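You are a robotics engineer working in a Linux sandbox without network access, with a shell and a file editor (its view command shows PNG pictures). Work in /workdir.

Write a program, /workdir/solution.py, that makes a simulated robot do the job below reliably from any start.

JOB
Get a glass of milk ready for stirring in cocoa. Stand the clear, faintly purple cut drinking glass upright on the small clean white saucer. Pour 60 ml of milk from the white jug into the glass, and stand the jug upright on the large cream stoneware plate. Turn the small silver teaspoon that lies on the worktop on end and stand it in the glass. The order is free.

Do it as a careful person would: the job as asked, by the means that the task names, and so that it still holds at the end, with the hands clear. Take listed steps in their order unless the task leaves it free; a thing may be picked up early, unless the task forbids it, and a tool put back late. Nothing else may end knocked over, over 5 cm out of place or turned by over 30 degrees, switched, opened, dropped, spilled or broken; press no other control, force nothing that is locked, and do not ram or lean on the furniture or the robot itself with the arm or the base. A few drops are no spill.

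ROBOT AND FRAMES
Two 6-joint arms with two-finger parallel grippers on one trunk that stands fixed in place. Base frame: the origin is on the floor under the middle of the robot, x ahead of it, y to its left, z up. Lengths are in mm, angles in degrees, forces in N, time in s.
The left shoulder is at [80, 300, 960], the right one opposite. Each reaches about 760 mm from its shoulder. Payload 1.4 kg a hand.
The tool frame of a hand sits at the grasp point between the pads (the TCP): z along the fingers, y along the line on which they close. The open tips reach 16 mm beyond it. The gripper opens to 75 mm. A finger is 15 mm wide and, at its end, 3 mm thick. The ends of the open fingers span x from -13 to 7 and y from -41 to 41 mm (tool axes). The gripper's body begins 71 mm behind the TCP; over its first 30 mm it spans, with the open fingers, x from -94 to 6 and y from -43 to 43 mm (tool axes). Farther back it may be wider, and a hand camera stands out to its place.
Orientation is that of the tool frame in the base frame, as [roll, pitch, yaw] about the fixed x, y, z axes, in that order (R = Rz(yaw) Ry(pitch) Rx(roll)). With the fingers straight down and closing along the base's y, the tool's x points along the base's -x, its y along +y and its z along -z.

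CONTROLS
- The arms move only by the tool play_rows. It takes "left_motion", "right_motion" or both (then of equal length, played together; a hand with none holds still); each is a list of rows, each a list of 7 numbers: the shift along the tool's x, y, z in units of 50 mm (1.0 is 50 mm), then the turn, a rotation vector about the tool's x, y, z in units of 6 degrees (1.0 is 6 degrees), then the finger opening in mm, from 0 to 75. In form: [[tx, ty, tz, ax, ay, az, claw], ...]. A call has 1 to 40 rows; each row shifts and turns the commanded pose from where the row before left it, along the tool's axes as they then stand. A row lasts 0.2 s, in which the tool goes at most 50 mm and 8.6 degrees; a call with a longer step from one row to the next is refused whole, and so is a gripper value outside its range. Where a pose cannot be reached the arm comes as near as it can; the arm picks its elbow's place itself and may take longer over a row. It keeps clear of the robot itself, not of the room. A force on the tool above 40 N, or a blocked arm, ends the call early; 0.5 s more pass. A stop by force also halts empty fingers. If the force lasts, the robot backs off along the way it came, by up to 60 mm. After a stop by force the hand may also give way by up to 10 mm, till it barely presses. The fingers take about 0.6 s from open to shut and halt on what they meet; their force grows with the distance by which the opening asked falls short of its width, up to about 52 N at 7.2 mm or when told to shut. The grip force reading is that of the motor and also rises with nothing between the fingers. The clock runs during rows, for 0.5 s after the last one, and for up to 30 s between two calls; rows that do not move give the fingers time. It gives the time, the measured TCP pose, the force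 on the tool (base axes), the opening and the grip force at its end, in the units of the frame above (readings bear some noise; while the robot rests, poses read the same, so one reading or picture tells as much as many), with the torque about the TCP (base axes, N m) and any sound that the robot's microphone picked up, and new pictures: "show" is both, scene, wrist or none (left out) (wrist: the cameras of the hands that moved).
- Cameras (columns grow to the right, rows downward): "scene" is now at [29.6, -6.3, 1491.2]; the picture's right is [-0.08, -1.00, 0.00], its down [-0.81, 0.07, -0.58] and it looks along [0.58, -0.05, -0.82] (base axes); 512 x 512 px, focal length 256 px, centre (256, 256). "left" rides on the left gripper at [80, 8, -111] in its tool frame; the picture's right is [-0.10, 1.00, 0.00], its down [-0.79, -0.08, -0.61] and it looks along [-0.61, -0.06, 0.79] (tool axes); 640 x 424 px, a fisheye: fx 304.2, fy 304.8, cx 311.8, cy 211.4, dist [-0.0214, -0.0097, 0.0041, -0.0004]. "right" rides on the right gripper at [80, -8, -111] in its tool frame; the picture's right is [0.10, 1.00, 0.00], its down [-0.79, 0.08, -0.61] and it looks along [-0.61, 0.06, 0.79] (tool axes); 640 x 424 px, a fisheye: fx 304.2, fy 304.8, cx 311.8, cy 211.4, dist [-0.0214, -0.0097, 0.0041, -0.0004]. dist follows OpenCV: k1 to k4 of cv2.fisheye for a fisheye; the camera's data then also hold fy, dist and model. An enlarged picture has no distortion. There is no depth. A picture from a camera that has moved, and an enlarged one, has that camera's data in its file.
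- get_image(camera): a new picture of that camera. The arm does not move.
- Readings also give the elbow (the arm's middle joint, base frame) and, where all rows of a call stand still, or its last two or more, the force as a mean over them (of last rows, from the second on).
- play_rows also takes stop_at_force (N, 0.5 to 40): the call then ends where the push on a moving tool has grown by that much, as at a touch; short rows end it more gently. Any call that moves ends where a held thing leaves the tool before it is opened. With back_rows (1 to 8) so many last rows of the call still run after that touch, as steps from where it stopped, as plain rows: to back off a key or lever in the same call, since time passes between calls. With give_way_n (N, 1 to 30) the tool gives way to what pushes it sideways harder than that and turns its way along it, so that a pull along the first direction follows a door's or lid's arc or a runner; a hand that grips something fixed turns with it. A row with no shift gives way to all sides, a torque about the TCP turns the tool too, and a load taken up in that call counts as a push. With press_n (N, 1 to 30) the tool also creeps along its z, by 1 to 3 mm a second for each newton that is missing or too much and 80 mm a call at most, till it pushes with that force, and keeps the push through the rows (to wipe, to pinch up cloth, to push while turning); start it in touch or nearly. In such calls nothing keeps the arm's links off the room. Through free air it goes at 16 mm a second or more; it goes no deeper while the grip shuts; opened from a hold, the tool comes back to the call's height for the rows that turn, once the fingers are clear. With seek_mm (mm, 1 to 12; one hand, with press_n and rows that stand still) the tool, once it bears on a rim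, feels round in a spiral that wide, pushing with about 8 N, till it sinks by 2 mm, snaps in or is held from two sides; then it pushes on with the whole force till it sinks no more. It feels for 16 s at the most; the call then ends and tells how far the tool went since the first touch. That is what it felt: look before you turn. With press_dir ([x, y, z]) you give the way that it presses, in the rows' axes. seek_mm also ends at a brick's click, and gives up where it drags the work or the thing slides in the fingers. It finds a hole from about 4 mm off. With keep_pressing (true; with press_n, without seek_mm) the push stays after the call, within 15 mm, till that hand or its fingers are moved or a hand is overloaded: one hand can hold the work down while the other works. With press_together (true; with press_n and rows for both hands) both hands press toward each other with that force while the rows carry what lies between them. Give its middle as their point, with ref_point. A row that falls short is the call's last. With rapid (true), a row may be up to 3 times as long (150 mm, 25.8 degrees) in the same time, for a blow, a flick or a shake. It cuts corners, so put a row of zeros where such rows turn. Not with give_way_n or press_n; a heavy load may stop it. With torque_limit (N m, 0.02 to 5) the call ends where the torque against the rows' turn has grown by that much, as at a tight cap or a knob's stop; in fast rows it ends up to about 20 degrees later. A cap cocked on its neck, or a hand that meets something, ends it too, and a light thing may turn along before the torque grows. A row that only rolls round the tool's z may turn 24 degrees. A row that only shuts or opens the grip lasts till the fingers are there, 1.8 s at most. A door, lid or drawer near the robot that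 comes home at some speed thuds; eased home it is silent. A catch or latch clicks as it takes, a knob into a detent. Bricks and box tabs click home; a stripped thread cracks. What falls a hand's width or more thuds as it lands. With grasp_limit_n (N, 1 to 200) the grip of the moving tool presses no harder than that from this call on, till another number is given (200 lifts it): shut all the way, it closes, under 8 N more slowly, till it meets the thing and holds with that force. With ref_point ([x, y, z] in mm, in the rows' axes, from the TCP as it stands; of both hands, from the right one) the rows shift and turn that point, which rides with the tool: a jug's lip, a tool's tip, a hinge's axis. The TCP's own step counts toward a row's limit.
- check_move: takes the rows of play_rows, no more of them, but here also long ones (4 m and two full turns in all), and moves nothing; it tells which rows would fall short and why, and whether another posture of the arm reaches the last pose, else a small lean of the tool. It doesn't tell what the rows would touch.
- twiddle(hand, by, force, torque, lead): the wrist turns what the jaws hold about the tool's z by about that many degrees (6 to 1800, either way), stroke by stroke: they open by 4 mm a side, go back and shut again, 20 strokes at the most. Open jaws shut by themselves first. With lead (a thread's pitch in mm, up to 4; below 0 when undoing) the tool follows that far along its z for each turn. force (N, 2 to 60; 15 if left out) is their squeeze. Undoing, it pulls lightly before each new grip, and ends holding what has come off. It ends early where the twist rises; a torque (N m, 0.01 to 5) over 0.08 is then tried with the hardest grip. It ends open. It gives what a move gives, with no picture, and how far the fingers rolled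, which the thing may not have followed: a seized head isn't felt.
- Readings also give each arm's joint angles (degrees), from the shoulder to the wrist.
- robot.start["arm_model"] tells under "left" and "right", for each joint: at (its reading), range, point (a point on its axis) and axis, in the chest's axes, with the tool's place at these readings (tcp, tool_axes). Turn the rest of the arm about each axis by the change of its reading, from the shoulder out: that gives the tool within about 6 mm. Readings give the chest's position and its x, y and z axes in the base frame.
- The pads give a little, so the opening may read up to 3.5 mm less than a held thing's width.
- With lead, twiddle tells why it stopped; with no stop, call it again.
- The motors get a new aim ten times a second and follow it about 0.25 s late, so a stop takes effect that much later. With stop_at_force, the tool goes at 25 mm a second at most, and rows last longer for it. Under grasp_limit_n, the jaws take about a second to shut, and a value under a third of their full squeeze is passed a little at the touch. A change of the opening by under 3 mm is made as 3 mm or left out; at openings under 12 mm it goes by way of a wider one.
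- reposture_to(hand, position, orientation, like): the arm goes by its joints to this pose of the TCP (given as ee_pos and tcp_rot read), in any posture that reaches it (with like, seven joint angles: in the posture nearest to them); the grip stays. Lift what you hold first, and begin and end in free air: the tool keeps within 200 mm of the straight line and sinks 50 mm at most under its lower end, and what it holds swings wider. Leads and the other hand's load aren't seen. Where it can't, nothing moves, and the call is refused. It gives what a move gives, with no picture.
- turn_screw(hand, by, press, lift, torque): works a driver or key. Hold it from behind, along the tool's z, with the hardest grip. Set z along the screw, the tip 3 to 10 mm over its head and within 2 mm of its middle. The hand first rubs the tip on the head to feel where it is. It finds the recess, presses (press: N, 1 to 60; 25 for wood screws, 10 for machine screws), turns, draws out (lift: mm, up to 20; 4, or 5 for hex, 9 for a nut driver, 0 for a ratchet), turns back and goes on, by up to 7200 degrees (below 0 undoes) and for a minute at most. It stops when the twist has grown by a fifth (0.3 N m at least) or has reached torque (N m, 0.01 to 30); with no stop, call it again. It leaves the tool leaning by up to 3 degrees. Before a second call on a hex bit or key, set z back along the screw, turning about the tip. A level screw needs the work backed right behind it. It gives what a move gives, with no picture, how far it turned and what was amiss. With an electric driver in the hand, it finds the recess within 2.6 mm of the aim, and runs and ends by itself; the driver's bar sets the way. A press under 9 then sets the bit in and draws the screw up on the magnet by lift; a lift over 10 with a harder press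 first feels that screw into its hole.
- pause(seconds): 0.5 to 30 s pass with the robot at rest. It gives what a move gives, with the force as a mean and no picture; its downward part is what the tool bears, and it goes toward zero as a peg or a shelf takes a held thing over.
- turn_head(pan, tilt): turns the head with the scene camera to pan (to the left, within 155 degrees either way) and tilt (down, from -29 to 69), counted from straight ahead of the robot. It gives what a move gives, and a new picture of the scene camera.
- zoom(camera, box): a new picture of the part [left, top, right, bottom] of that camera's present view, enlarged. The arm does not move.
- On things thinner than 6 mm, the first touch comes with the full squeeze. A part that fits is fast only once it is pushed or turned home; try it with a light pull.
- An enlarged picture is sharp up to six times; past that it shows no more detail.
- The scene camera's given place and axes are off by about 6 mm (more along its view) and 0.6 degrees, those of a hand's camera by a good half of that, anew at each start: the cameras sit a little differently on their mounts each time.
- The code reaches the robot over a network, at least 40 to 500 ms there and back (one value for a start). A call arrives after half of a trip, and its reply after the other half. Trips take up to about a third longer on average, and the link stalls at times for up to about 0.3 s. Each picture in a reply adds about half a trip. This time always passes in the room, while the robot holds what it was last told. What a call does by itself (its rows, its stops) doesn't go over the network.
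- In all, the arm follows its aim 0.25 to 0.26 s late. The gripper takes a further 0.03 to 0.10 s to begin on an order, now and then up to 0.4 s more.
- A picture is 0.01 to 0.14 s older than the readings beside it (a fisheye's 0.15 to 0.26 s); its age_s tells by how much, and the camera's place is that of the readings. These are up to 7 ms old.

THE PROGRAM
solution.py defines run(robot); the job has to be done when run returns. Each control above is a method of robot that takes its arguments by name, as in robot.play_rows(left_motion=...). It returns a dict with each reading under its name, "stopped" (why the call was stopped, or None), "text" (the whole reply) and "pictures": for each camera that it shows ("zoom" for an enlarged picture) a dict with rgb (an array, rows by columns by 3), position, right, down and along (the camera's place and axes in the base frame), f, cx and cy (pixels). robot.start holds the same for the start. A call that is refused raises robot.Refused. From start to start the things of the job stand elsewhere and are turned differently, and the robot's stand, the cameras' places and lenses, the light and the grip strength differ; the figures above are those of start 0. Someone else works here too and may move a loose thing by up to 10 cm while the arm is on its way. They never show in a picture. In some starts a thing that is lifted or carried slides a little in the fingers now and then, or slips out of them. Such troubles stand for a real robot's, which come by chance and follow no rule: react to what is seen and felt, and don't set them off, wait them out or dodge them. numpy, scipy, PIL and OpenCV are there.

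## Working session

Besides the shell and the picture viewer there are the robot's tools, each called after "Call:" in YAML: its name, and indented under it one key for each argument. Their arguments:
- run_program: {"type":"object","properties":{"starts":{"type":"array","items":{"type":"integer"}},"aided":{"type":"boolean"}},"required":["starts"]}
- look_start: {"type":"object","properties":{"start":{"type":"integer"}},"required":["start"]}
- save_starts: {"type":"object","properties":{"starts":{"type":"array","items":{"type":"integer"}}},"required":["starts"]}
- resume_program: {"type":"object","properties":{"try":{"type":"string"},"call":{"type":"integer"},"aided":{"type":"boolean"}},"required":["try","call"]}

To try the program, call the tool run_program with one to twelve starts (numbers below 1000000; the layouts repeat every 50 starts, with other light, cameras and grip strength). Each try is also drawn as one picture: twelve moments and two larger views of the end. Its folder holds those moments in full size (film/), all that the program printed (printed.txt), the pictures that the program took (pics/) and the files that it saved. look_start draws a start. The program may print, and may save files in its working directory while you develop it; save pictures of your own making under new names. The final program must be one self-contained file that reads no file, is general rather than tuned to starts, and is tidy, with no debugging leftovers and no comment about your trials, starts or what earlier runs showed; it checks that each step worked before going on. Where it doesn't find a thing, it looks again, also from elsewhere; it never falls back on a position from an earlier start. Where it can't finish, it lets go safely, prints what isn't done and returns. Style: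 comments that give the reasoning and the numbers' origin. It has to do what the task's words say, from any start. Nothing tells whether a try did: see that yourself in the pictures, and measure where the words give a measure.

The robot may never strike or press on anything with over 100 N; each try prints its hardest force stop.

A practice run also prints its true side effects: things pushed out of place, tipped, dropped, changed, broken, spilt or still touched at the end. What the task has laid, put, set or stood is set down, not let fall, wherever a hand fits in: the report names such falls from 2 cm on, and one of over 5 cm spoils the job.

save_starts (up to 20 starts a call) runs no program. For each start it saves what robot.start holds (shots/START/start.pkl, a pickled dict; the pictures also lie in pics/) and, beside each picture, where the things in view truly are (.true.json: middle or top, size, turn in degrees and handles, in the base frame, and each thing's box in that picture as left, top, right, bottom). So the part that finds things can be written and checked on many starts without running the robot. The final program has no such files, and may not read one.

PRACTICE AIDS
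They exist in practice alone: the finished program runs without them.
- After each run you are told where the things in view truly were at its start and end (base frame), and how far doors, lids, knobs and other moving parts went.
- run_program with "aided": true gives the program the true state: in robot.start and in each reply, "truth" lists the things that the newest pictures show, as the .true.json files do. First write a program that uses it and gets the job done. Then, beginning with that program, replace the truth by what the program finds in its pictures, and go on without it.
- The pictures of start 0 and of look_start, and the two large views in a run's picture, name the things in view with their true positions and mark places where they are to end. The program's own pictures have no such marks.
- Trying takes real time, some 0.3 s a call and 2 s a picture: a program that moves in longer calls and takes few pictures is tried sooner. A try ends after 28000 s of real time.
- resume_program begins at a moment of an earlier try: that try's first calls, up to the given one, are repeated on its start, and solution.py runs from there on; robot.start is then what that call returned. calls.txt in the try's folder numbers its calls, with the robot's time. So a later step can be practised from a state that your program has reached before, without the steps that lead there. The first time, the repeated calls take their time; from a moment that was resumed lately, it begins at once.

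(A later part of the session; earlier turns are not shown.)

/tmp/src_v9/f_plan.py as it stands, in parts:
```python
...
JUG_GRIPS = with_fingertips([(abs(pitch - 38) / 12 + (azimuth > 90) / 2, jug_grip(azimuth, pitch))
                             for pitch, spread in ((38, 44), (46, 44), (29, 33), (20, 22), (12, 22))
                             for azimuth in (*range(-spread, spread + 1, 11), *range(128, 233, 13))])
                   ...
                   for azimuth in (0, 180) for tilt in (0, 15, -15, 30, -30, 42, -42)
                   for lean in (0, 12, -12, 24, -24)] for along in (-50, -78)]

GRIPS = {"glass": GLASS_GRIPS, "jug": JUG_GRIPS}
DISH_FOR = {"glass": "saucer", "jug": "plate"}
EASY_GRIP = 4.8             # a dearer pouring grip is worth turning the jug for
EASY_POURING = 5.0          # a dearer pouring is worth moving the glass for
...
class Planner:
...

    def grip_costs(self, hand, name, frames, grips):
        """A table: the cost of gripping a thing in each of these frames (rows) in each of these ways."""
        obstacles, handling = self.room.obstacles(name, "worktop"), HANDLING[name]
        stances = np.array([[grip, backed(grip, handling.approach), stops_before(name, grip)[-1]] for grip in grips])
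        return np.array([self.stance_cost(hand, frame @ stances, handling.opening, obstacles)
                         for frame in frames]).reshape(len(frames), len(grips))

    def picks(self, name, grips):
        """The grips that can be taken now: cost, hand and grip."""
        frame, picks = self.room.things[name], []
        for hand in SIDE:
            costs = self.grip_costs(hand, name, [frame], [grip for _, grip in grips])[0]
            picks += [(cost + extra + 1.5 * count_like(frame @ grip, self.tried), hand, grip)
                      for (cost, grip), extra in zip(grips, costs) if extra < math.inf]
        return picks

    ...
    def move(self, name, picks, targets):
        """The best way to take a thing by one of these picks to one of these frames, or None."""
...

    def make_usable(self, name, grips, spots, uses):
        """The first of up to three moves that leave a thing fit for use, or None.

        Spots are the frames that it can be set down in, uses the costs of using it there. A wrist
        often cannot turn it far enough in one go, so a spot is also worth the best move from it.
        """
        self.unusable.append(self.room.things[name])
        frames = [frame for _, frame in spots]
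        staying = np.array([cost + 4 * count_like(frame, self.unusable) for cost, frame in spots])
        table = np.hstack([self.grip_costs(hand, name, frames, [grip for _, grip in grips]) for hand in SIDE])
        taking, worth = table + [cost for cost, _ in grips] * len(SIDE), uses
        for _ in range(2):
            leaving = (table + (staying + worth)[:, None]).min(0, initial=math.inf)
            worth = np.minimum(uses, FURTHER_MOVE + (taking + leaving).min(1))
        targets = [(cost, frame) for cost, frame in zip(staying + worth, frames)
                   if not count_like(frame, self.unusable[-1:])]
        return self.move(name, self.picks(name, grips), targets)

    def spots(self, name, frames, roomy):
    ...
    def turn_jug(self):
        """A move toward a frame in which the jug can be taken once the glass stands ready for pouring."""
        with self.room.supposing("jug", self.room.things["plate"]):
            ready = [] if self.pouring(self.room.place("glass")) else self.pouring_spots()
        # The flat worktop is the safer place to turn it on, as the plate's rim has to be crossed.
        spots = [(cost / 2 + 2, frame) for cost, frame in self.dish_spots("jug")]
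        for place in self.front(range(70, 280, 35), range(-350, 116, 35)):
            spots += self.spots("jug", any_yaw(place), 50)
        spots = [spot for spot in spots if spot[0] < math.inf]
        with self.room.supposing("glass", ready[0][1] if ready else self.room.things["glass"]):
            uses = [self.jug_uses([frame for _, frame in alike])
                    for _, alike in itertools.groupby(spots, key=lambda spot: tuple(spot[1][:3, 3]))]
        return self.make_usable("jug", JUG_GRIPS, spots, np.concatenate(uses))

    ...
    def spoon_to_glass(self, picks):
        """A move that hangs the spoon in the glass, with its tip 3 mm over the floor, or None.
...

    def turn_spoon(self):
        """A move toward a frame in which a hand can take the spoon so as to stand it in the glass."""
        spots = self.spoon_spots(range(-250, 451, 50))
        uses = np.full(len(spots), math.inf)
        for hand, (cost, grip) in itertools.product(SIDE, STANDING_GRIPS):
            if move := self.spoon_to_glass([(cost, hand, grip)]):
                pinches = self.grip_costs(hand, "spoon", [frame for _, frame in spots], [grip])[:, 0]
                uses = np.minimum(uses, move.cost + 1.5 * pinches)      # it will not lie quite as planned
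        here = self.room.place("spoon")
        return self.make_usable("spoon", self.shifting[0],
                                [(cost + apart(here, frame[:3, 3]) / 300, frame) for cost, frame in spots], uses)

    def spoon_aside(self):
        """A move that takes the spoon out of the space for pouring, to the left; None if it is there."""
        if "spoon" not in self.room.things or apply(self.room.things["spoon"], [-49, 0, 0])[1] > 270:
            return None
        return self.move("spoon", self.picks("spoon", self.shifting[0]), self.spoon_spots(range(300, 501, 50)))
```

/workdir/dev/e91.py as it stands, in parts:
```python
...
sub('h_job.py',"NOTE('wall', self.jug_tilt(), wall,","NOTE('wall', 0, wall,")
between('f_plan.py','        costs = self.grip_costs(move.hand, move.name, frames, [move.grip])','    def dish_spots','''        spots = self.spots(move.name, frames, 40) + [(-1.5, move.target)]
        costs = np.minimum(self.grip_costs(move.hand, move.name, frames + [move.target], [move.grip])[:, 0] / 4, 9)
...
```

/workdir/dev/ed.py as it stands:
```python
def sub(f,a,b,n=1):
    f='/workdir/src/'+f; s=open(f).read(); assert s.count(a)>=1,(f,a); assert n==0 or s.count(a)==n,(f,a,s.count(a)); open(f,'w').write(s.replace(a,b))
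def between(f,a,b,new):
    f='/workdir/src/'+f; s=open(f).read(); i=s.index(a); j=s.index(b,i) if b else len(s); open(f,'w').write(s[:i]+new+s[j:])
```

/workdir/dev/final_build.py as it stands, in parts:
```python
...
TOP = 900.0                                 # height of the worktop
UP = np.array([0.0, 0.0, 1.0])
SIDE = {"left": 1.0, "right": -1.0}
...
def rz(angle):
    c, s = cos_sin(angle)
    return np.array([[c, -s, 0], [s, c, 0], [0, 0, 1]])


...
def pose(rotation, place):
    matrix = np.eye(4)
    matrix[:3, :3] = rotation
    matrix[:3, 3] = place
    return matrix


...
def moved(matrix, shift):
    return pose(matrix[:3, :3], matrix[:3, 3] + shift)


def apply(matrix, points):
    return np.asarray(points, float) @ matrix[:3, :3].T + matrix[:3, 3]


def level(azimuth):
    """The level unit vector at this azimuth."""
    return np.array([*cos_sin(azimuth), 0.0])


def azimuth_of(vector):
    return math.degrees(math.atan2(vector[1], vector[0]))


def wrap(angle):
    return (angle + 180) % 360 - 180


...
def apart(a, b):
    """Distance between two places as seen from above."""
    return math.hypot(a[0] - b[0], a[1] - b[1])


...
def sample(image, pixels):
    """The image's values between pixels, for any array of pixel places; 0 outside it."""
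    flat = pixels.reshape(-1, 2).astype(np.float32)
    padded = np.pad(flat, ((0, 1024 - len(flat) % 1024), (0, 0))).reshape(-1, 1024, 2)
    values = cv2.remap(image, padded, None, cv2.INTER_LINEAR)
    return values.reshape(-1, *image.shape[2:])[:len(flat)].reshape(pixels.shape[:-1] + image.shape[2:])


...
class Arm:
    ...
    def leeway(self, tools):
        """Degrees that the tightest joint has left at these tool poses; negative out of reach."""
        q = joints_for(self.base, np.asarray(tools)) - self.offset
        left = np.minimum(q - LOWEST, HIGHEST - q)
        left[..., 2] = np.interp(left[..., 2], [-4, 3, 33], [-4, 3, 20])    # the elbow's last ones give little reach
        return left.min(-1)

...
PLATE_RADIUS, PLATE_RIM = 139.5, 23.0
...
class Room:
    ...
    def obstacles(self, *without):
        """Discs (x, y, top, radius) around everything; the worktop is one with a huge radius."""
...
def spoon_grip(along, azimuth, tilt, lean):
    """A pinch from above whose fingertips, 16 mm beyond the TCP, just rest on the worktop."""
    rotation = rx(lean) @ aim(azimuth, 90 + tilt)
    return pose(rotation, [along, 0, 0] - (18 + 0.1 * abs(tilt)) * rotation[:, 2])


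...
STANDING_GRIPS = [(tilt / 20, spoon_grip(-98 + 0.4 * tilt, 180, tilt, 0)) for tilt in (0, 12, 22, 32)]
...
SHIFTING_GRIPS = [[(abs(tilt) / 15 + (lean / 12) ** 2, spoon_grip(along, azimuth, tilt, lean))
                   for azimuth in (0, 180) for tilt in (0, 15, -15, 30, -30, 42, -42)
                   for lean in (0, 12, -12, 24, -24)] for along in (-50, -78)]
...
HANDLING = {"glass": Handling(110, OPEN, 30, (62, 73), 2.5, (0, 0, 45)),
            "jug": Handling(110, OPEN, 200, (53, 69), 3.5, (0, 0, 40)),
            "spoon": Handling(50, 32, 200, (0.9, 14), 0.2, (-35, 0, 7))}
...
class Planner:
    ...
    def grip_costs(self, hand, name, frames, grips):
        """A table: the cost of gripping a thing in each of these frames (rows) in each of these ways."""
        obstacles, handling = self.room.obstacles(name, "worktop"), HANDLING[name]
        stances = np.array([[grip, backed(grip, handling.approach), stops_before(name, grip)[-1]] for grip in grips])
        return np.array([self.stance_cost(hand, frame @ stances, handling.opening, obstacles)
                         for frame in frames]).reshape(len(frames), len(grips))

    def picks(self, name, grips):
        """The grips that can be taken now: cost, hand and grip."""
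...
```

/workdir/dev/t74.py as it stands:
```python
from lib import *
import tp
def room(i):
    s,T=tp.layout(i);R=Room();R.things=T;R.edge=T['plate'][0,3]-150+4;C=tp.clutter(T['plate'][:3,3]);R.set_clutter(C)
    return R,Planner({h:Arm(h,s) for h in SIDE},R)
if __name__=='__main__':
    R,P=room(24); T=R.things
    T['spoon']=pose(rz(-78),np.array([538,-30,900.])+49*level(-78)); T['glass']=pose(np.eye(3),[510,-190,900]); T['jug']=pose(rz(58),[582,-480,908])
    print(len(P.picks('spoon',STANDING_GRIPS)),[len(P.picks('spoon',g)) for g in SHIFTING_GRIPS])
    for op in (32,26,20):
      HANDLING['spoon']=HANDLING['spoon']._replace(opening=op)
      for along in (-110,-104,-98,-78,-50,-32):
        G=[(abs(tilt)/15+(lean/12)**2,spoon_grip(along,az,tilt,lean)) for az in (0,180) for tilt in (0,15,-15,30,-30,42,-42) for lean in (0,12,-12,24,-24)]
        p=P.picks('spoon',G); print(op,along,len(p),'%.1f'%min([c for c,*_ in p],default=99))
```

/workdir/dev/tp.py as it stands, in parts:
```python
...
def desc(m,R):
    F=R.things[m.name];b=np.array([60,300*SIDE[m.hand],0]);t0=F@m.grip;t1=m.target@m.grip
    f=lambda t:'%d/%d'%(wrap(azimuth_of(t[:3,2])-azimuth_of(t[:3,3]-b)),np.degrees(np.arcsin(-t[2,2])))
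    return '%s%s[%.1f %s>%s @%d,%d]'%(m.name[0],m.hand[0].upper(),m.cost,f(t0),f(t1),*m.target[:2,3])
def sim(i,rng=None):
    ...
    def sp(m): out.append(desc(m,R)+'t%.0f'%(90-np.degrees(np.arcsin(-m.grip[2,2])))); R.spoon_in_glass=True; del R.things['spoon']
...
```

```bash
cd /workdir/dev; cat > t75.py <<'EOF'
from t74 import *
def G(along): return [(abs(tilt)/15+(lean/12)**2,spoon_grip(along,az,tilt,lean)) for az in (0,180) for tilt in (0,15,-15,30,-30,42,-42) for lean in (0,12,-12,24,-24)]
GG={a:G(a) for a in (-109,-98,-32)}
k=int(sys.argv[1]); rng=np.random.default_rng(k); n=0; out=[]
H=HANDLING['spoon']
for i in range(k,50,4):
    R,P=room(i); T=R.things; sp=T['spoon']; T0=dict(T)
    for r in range(14):
        T.update(T0)
        mid=apply(sp,[-49,0,0])+rng.uniform(40,100)*level(rng.uniform(0,360)); y=azimuth_of(sp[:3,0])+rng.uniform(-20,20)
        f=pose(rz(y),mid+49*level(y))
        pts=apply(f,[[0,0,0],[-30,0,0],[-50,0,0],[-70,0,0],[-90,0,0],[-114,0,0]]); rad=np.array([17,4,4,5,6,6])
        o=R.obstacles('spoon','worktop')
        if (cdist(pts[:,:2],o[:,:2])-o[:,3]-rad[:,None]).min()<3 or pts[:,0].min()<R.edge+10: continue
        T['spoon']=f; T['jug']=pose(rz(60),T['plate'][:3,3]+8*UP); del T['glass']; n+=1
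        HANDLING['spoon']=H
        st=len(P.picks('spoon',STANDING_GRIPS)); sh=[len(P.picks('spoon',g)) for g in SHIFTING_GRIPS]
        if not st and not sh[0]:
            ex=[len(P.picks('spoon',g)) for g in GG.values()]
            HANDLING['spoon']=H._replace(opening=22); ex2=[len(P.picks('spoon',g)) for g in [*SHIFTING_GRIPS,*GG.values()]]
            out.append((i,mid[:2].round(),round(wrap(y)),'sh',sh,'extra',ex,'narrow',ex2,'edge %.0f'%(mid[0]-R.edge),'saucer %.0f'%(apart(mid,T['saucer'][:3,3]))))
print(n,len(out)); [print(*o) for o in out]
EOF
for k in 0 1 2 3; do OMP_NUM_THREADS=1 python t75.py $k > /tmp/mc$k.txt & done; wait; cat /tmp/mc?.txt
```

```text
86 0
82 1
17 [488. 143.] 171 sh [0, 0] extra [1, 0, 0] narrow [0, 0, 3, 1, 0] edge 104 saucer 78
76 0
84 1
19 [579. 109.] 89 sh [0, 1] extra [8, 6, 0] narrow [0, 3, 10, 9, 0] edge 95 saucer 78
```

```bash
cd /workdir/dev; cat > e94.py <<'EOF'
from ed import *
sub('f_plan.py','''                   for lean in (0, 12, -12, 24, -24)] for along in (-50, -78)]
''','''                   for lean in (0, 12, -12, 24, -24)] for along in (-50, -78)]
# Should it lie close along a dish, the handle's last 15 mm still stand out from the round rim.
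END_GRIPS = [(abs(tilt) / 15, spoon_grip(-109, azimuth, tilt, 0))
             for azimuth in (0, 180) for tilt in (0, 15, -15, 30, -30, 42, -42)]
''')
sub('f_plan.py','''    def turn_spoon(self):
''','''    def shifting_grips(self):
        """The pinches in use, or the next ones for which the fingers have room."""
        return next((grips for grips in self.shifting if self.picks("spoon", grips)), END_GRIPS)

    def turn_spoon(self):
''')
sub('f_plan.py','self.make_usable("spoon", self.shifting[0],','self.make_usable("spoon", self.shifting_grips(),')
sub('f_plan.py','self.picks("spoon", self.shifting[0]), self.spoon_spots','self.picks("spoon", self.shifting_grips()), self.spoon_spots')
EOF
python e94.py; cat > t76.py <<'EOF'
from t74 import *
for i,mid,y,gl in ((24,(538,-30),-78,(510,-190)),(24,(540,-29),-78,(510,-190)),(24,(536,-31),-80,(510,-190)),(17,(488,143),171,None),(19,(579,109),89,None)):
    R,P=room(i); T=R.things
    T['spoon']=pose(rz(y),np.array([*mid,900.])+49*level(y)); T['jug']=pose(rz(58),T['plate'][:3,3]+8*UP)
    T['glass']=pose(np.eye(3),[*(gl or (R.edge+70,T['plate'][1,3]+270)),900])
    t=time.time(); out=[]
    for k in range(4):
        if m:=P.spoon_to_glass(P.picks('spoon',STANDING_GRIPS)): out.append('STAND '+tp.desc(m,R)); break
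        g=P.shifting_grips(); m=P.turn_spoon()
        if not m: out.append('NONE'); break
        out.append(('END ' if g is END_GRIPS else '')+tp.desc(m,R)); T['spoon']=m.target
    print(i,out,'%.0fs'%(time.time()-t))
EOF
python t76.py
```

```text
24 ['NONE'] 3s
24 ['NONE'] 3s
24 ['NONE'] 3s
17 ['NONE'] 4s
19 ['NONE'] 3s
```

```bash
cd /workdir/dev; cat > t77.py <<'EOF'
from t74 import *
for i,mid,y,gl in ((24,(538,-30),-78,(510,-190)),(17,(488,143),171,None),(19,(579,109),89,None)):
    R,P=room(i); T=R.things
    T['spoon']=pose(rz(y),np.array([*mid,900.])+49*level(y)); T['jug']=pose(rz(58),T['plate'][:3,3]+8*UP)
    T['glass']=pose(np.eye(3),[*(gl or (R.edge+70,T['plate'][1,3]+270)),900])
    print(i,R.edge,{k:v[:2,3].round() for k,v in T.items()})
    print(' stand', [(h,bool(P.spoon_to_glass([(0,h,STANDING_GRIPS[0][1])]))) for h in SIDE])
    for along in (-109,-111,-32):
      for lean in (0,12,-12,24,-24):
        G=[((az,tilt),spoon_grip(along,az,tilt,lean)) for az in (0,180) for tilt in (0,15,-15,30,-30,42,-42)]
        r=[(h[0],G[k][0],round(c,1)) for h in SIDE for k,c in enumerate(P.grip_costs(h,'spoon',[T['spoon']],[g for _,g in G])[0]) if c<99]
        if r: print(' ',along,lean,r)
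EOF
python t77.py
```

```text
24 434.0 {'glass': array([ 510., -190.]), 'saucer': array([611.,   3.]), 'jug': array([ 580., -480.]), 'plate': array([ 580., -480.]), 'spoon': array([548., -78.])}
 stand [('left', True), ('right', True)]
  -109 12 [('l', (0, -42), np.float64(3.0))]
  -109 24 [('l', (0, -15), np.float64(3.5)), ('l', (0, -30), np.float64(3.0)), ('l', (0, -42), np.float64(3.0)), ('r', (180, 0), np.float64(4.8))]
  -111 0 [('l', (0, -42), np.float64(3.0))]
  -111 12 [('l', (0, -30), np.float64(3.0)), ('l', (0, -42), np.float64(3.0))]
  -111 24 [('l', (0, -15), np.float64(3.5)), ('l', (0, -30), np.float64(3.0)), ('l', (0, -42), np.float64(3.0)), ('r', (180, 0), np.float64(5.3))]
17 384.0 {'glass': array([454., -60.]), 'saucer': array([485.,  65.]), 'jug': array([ 530., -330.]), 'plate': array([ 530., -330.]), 'spoon': array([440., 151.])}
 stand [('left', True), ('right', True)]
  -109 24 [('l', (180, -15), np.float64(3.6))]
  -111 24 [('l', (180, -15), np.float64(3.6))]
19 484.0 {'glass': array([554., -60.]), 'saucer': array([656., 118.]), 'jug': array([ 630., -330.]), 'plate': array([ 630., -330.]), 'spoon': array([580., 158.])}
 stand [('left', True), ('right', True)]
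  -109 -12 [('l', (0, 15), np.float64(3.8)), ('l', (180, -30), np.float64(4.4))]
  -109 -24 [('l', (0, 15), np.float64(3.7)), ('l', (180, -30), np.float64(1.0)), ('l', (180, -42), np.float64(3.0))]
  -111 -12 [('l', (0, 15), np.float64(3.9)), ('l', (180, -30), np.float64(4.6)), ('l', (180, -42), np.float64(3.1))]
  -111 -24 [('l', (0, 15), np.float64(3.7)), ('l', (180, -30), np.float64(1.0)), ('l', (180, -42), np.float64(3.0))]
```

```bash
cd /workdir/dev; cat > t77.py <<'EOF'
from t74 import *
for i,mid,y,gl in ((24,(538,-30),-78,(510,-190)),(17,(488,143),171,None),(19,(579,109),89,None)):
    R,P=room(i); T=R.things
    T['spoon']=pose(rz(y),np.array([*mid,900.])+49*level(y)); T['jug']=pose(rz(58),T['plate'][:3,3]+8*UP)
    T['glass']=pose(np.eye(3),[*(gl or (R.edge+70,T['plate'][1,3]+270)),900])
    print(i)
    for op in (22,20,18):
     HANDLING['spoon']=HANDLING['spoon']._replace(opening=op)
     for along in (-111,-109,-32):
      for lean in (0,6,-6):
        G=[((az,tilt),spoon_grip(along,az,tilt,lean)) for az in (0,180) for tilt in (0,15,-15,30,-30,42,-42)]
        r=[(h[0],*G[k][0],round(float(c),1)) for h in SIDE for k,c in enumerate(P.grip_costs(h,'spoon',[T['spoon']],[g for _,g in G])[0]) if c<99]
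        if r: print(' ',op,along,lean,r)
EOF
python t77.py; grep -n "opening" ../src/f_plan.py ../src/h_job.py
```

```text
24
  22 -111 0 [('l', 0, -42, 3.0)]
  22 -111 6 [('l', 0, -30, 5.6), ('l', 0, -42, 3.0)]
  22 -111 -6 [('l', 0, -42, 5.3)]
  22 -109 0 [('l', 0, -42, 3.0)]
  22 -109 6 [('l', 0, -30, 5.6), ('l', 0, -42, 3.0)]
  22 -109 -6 [('l', 0, -42, 5.3)]
  20 -111 0 [('l', 0, -42, 3.0)]
  20 -111 6 [('l', 0, -30, 5.6), ('l', 0, -42, 3.0)]
  20 -111 -6 [('l', 0, -42, 5.3)]
  20 -109 0 [('l', 0, -42, 3.0)]
  20 -109 6 [('l', 0, -30, 5.6), ('l', 0, -42, 3.0)]
  20 -109 -6 [('l', 0, -42, 5.3)]
  18 -111 0 [('l', 0, -42, 3.0)]
  18 -111 6 [('l', 0, -30, 5.6), ('l', 0, -42, 3.0)]
  18 -111 -6 [('l', 0, -42, 5.3)]
  18 -109 0 [('l', 0, -42, 3.0)]
  18 -109 6 [('l', 0, -30, 5.6), ('l', 0, -42, 3.0)]
  18 -109 -6 [('l', 0, -42, 5.3)]
17
19
../src/f_plan.py:64:Handling = collections.namedtuple("Handling", "approach opening squeeze widths weight balance")
../src/f_plan.py:65:# The length of the straight approach, the opening for it, the grip's force, the widths that it may
../src/f_plan.py:130:    def stance_cost(self, hand, poses, opening, obstacles):
../src/f_plan.py:135:            discs = discs_at(np.asarray(poses)[reached], hand_parts(opening)).reshape(reached.sum(), -1, 4)
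../src/f_plan.py:144:        return np.array([self.stance_cost(hand, frame @ stances, handling.opening, obstacles)
../src/f_plan.py:162:        parts = hand_parts(arm.opening) if held is None else np.concatenate([hand_parts(arm.opening), held])
../src/h_job.py:42:        self.snug = (0.0, 0.0)              # the openings between which it has not slid
../src/h_job.py:227:    def set_fingers(self, hand, opening, **options):
../src/h_job.py:228:        self.arms[hand].opening = opening
../src/h_job.py:237:        return self.arms[move.hand].opening == 0 and low < self.body.width(move.hand) < high
../src/h_job.py:251:        self.arms[hand].opening = handling.opening
../src/h_job.py:257:            self.near[hand] = handling.opening, handling.approach / 2
../src/h_job.py:260:        self.near[hand] = handling.opening, handling.approach
../src/h_job.py:282:        # Glass and jug taper, so a slide changes the opening: by 0.7 mm for 5 to 9 mm, and by twice
../src/h_job.py:332:        opening, distance = self.near[hand]
../src/h_job.py:334:        self.set_fingers(hand, opening)
../src/h_job.py:429:        self.arms["left"].opening = OPEN
```

```bash
cd /workdir/dev; cp /tmp/src_v9/f_plan.py ../src/f_plan.py; cat > e95.py <<'EOF'
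from ed import *
sub('f_plan.py','''                   for lean in (0, 12, -12, 24, -24)] for along in (-50, -78)]
''','''                   for lean in (0, 12, -12, 24, -24)] for along in (-50, -78)]
# Should it lie close along a dish, the handle's last 15 mm still stand off from the round rim.
END_GRIPS = [(abs(tilt) / 15, spoon_grip(-109, azimuth, tilt, 0))
             for azimuth in (0, 180) for tilt in (0, 15, -15, 30, -30, 42, -42)]
''')
sub('f_plan.py','''    def grip_costs(self, hand, name, frames, grips):
        """A table: the cost of gripping a thing in each of these frames (rows) in each of these ways."""
        obstacles, handling = self.room.obstacles(name, "worktop"), HANDLING[name]
''','''    def grip_costs(self, hand, name, frames, grips, closer=0.0):
        """A table: the cost of gripping a thing in each of these frames (rows) in each of these ways.

        To what is as low as a dish, the hand may come so many mm closer than usual.
        """
        obstacles, handling = self.room.obstacles(name, "worktop"), HANDLING[name]
        obstacles[obstacles[:, 2] <= TOP + PLATE_RIM, 3] -= closer
''')
sub('f_plan.py','def picks(self, name, grips):','def picks(self, name, grips, closer=0.0):')
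sub('f_plan.py','[frame], [grip for _, grip in grips])[0]','[frame], [grip for _, grip in grips], closer)[0]')
sub('f_plan.py','''    def make_usable(self, name, grips, spots, uses):
        """The first of up to three moves that leave a thing fit for use, or None.
''','''    def make_usable(self, name, picks, grips, spots, uses):
        """The first of up to three moves that leave a thing fit for use, or None. Later ones use the grips.
''')
sub('f_plan.py','        return self.move(name, self.picks(name, grips), targets)\n','        return self.move(name, picks, targets)\n')
sub('f_plan.py','self.make_usable("jug", JUG_GRIPS, spots','self.make_usable("jug", self.picks("jug", JUG_GRIPS), JUG_GRIPS, spots')
sub('f_plan.py','''    def turn_spoon(self):
''','''    def shifting_picks(self):
        """The pinches in use, or else others. At a rim's height, a finger needs 12 mm less room than it is given."""
        return (self.picks("spoon", self.shifting[0]) or self.picks("spoon", self.shifting[1])
                or self.picks("spoon", END_GRIPS, 12) or self.picks("spoon", END_GRIPS, 18))

    def turn_spoon(self):
''')
sub('f_plan.py','self.make_usable("spoon", self.shifting[0],','self.make_usable("spoon", self.shifting_picks(), self.shifting[0],')
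sub('f_plan.py','self.picks("spoon", self.shifting[0]), self.spoon_spots','self.shifting_picks(), self.spoon_spots')
EOF
python e95.py; sed -i 's/g=P.shifting_grips(); //; s/(.END . if g is END_GRIPS else ..)+/"%.0f "%apply(m.grip,[0,0,18])[0]+/' t76.py; python t76.py
```

```text
24 ['-112 sL[11.1 -48/48>0/48 @581,-131]', 'STAND sR[2.2 -67/58>-3/31 @516,-188]'] 9s
24 ['-112 sL[11.2 -49/48>0/48 @581,-131]', 'STAND sR[2.2 -67/58>-3/31 @516,-188]'] 8s
24 ['-112 sL[11.3 -50/48>0/48 @581,-131]', 'STAND sR[2.2 -67/58>-3/31 @516,-188]'] 6s
17 ['-108 sL[14.1 10/59>72/59 @425,251]', 'STAND sL[2.1 72/90>2/0 @459,-64]'] 7s
19 ['NONE'] 4s
```

```bash
cd /workdir/dev; cat > e96.py <<'EOF'
from ed import *
between('f_plan.py','    def shifting_picks(self):','    def turn_spoon(self):','''    def shifting_picks(self):
        """The pinches in use, or else others. At a rim's height, a finger needs 12 mm less room than it is given."""
        others = ((self.shifting[1], 0), (END_GRIPS, 12), (END_GRIPS, 18))      # the last may nudge a dish
        return self.picks("spoon", self.shifting[0]) or [(cost + closer / 3, hand, grip) for grips, closer in others
                                                         for cost, hand, grip in self.picks("spoon", grips, closer)]

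''')
EOF
python e96.py; python t76.py; cat tpall.sh; for k in 40 43 46 48; do OMP_NUM_THREADS=1 python -c "import tp
for i in range($k,min($k+3,50)): print(i,tp.sim(i)[-150:])" & done; wait
```

```text
24 ['-112 sL[15.1 -48/48>0/48 @581,-131]', 'STAND sR[2.2 -67/58>-3/31 @516,-188]'] 11s
24 ['-112 sL[15.2 -49/48>0/48 @581,-131]', 'STAND sR[2.2 -67/58>-3/31 @516,-188]'] 12s
24 ['-112 sL[15.3 -50/48>0/48 @581,-131]', 'STAND sR[2.2 -67/58>-3/31 @516,-188]'] 9s
17 ['-108 sL[20.1 10/59>72/59 @425,251]', 'STAND sL[2.1 72/90>2/0 @459,-64]'] 7s
19 ['NONE'] 5s
python -c "import lib"; (OMP_NUM_THREADS=1 python tp.py $1 $2 > /tmp/tpa & OMP_NUM_THREADS=1 python tp.py $2 $3 > /tmp/tpb; wait; cat /tmp/tpa /tmp/tpb) | sed -E 's/ @[-0-9,]+//g; s/ [-0-9]+\/[0-9]+>[-0-9]+\/[0-9]+//g' | cut -c1-150
40  gL[5.7 4/35>39/35 @396,22] POUR[1.3 g1.0 w-65] sL[1.2 69/90>30/0 @402,20]t0 gL[3.1 39/35>23/35 @490,117] OK 3s
41  gL[4.5 0/35>29/35 @396,110] POUR[0.9 g0.0 w-65] sL[1.4 84/78>0/12 @402,106]t12 gL[3.1 29/35>14/35 @530,180] OK 7s
42 105] gL[6.6 -6/35>-25/35 @534,-22] POUR[2.0 g0.0 w-14] sL[5.3 -45/78>-7/78 @454,301] sL[1.0 75/90>14/0 @540,-24]t0 gL[3.0 34/35>21/35 @503,123] OK 73s
48 0]P gL[5.3 -42/35>2/35 @446,-176] POUR[1.5 g0.0 w-14] sL[5.6 8/78>-16/78 @498,242] sL[0.6 -99/90>0/0 @450,-181]t0 gL[3.0 -9/35>-25/35 @566,-47] OK 64s
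49  gL[4.6 -2/35>44/35 @360,110] POUR[0.9 g0.0 w-65] sL[5.7 -30/75>-59/75 @439,312] sL[1.5 -65/68>2/22 @366,106]t22 gL[3.1 32/35>15/35 @499,180] OK 28s
43  gL[5.3 0/35>41/35 @446,-44] POUR[1.3 g0.1 w-65] sL[7.2 42/78>-20/78 @470,346] sL[1.4 76/78>1/12 @451,-48]t12 gL[3.1 41/35>23/35 @509,103] OK 28s
44  jR[7.0 -45/38>48/38 @480,-230]P gL[5.1 -17/35>41/35 @396,0] POUR[2.0 g0.0 w-14] sL[1.0 75/90>32/0 @402,-1]t0 gL[3.1 41/35>19/35 @628,101] OK 31s
45 -280]P gL[5.4 2/35>40/35 @484,-66] POUR[2.0 g0.0 w-14] sL[4.8 -18/75>70/75 @440,346] sL[0.7 77/78>0/12 @489,-70]t12 gL[3.1 40/35>34/35 @414,55] OK 42s
46  jL[7.4 -52/29>49/29 @509,-35] gL[3.6 2/35>26/35 @396,132] POUR[0.8 g0.0 w-65] sL[2.0 -49/90>-34/0 @399,125]t0 gL[3.1 26/35>20/35 @586,107] OK 40s
47  @489,0] jR[3.6 -46/38>43/38 @489,-70] gL[3.9 9/35>31/35 @446,66] POUR[1.1 g0.0 w-65] sL[1.3 -68/78>1/12 @452,62]t12 gL[3.6 7/35>-2/35 @627,75] OK 58s
48 0]P gL[5.3 -42/35>2/35 @446,-176] POUR[1.5 g0.0 w-14] sL[5.6 8/78>-16/78 @498,242] sL[0.6 -99/90>0/0 @450,-181]t0 gL[3.0 -9/35>-25/35 @566,-47] OK 36s
```

```bash
cd /workdir/dev; cat > t78.py <<'EOF'
from t74 import *
R,P=room(19); T=R.things; sp=T['spoon']; y=89
T['jug']=pose(rz(58),T['plate'][:3,3]+8*UP); T['glass']=pose(np.eye(3),[554,-60,900])
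T['spoon']=pose(rz(y),np.array([579,109,900.])+49*level(y))
pk=P.shifting_picks(); print([(round(c,1),h,round(apply(g,[0,0,18])[0]),round(azimuth_of(g[:3,2])),round(np.degrees(np.arcsin(-g[2,2])))) for c,h,g in pk])
o=P.move
def mv(name,picks,targets):
    t=[x for x in targets if x[0]<99]; print(len(targets),len(t))
    for c,h,g in picks:
        cs=P.grip_costs(h,name,[f for _,f in t],[g])[:,0]; print(h,(cs<99).sum(), P.arms[h].leeway([T['spoon']@g,moved(T['spoon']@g,24*UP),moved(T['spoon']@g,43*UP)]))
    return o(name,picks,targets)
P.move=mv; print(P.turn_spoon())
EOF
python t78.py
```

```text
[]
1290 1084
None
```

```bash
cd /workdir/dev; python final.py; cp final_build.py ../solution.py; cp final_build.py /tmp/final_v10.py; rm -rf /tmp/src_v10; cp -r ../src /tmp/src_v10; diff /tmp/final_v9.py /tmp/final_v10.py; python -c "
import random; random.seed(); L=random.sample([l for l in range(48) if l not in (21,9,15,34,24,1,42,44,40,36)],10); print([l+50*random.randrange(3,400) for l in L], L)"
```

```text
unused ['_', '__init__']
local unused glass_look {'turned'}
local unused spoon_look {'eye'}
local unused saucer_look {'eye', 'turned'}
local unused plate_look {'eye', 'turned'}
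undefined set()
lines 2045 long []
1078a1079,1081
> # Should it lie close along a dish, the handle's last 15 mm still stand off from the round rim.
> END_GRIPS = [(abs(tilt) / 15, spoon_grip(-109, azimuth, tilt, 0))
>              for azimuth in (0, 180) for tilt in (0, 15, -15, 30, -30, 42, -42)]
1162,1163c1165,1169
<     def grip_costs(self, hand, name, frames, grips):
<         """A table: the cost of gripping a thing in each of these frames (rows) in each of these ways."""
---
>     def grip_costs(self, hand, name, frames, grips, closer=0.0):
>         """A table: the cost of gripping a thing in each of these frames (rows) in each of these ways.
> 
>         To what is as low as a dish, the hand may come so many mm closer than usual.
>         """
1164a1171
>         obstacles[obstacles[:, 2] <= TOP + PLATE_RIM, 3] -= closer
1169c1176
<     def picks(self, name, grips):
---
>     def picks(self, name, grips, closer=0.0):
1173c1180
<             costs = self.grip_costs(hand, name, [frame], [grip for _, grip in grips])[0]
---
>             costs = self.grip_costs(hand, name, [frame], [grip for _, grip in grips], closer)[0]
1242,1243c1249,1250
<     def make_usable(self, name, grips, spots, uses):
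<         """The first of up to three moves that leave a thing fit for use, or None.
---
>     def make_usable(self, name, picks, grips, spots, uses):
>         """The first of up to three moves that leave a thing fit for use, or None. Later ones use the grips.
1258c1265
<         return self.move(name, self.picks(name, grips), targets)
---
>         return self.move(name, picks, targets)
1326c1333
<         return self.make_usable("jug", JUG_GRIPS, spots, np.concatenate(uses))
---
>         return self.make_usable("jug", self.picks("jug", JUG_GRIPS), JUG_GRIPS, spots, np.concatenate(uses))
1421a1429,1434
>     def shifting_picks(self):
>         """The pinches in use, or else others. At a rim's height, a finger needs 12 mm less room than it is given."""
>         others = ((self.shifting[1], 0), (END_GRIPS, 12), (END_GRIPS, 18))      # the last may nudge a dish
>         return self.picks("spoon", self.shifting[0]) or [(cost + closer / 3, hand, grip) for grips, closer in others
>                                                          for cost, hand, grip in self.picks("spoon", grips, closer)]
> 
1431c1444
<         return self.make_usable("spoon", self.shifting[0],
---
>         return self.make_usable("spoon", self.shifting_picks(), self.shifting[0],
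1438c1451
<         return self.move("spoon", self.picks("spoon", self.shifting[0]), self.spoon_spots(range(300, 501, 50)))
---
>         return self.move("spoon", self.shifting_picks(), self.spoon_spots(range(300, 501, 50)))
[8555, 629, 7780, 19800, 5958, 7273, 3431, 1532, 11696, 17437] [5, 29, 30, 0, 8, 23, 31, 32, 46, 37]
```

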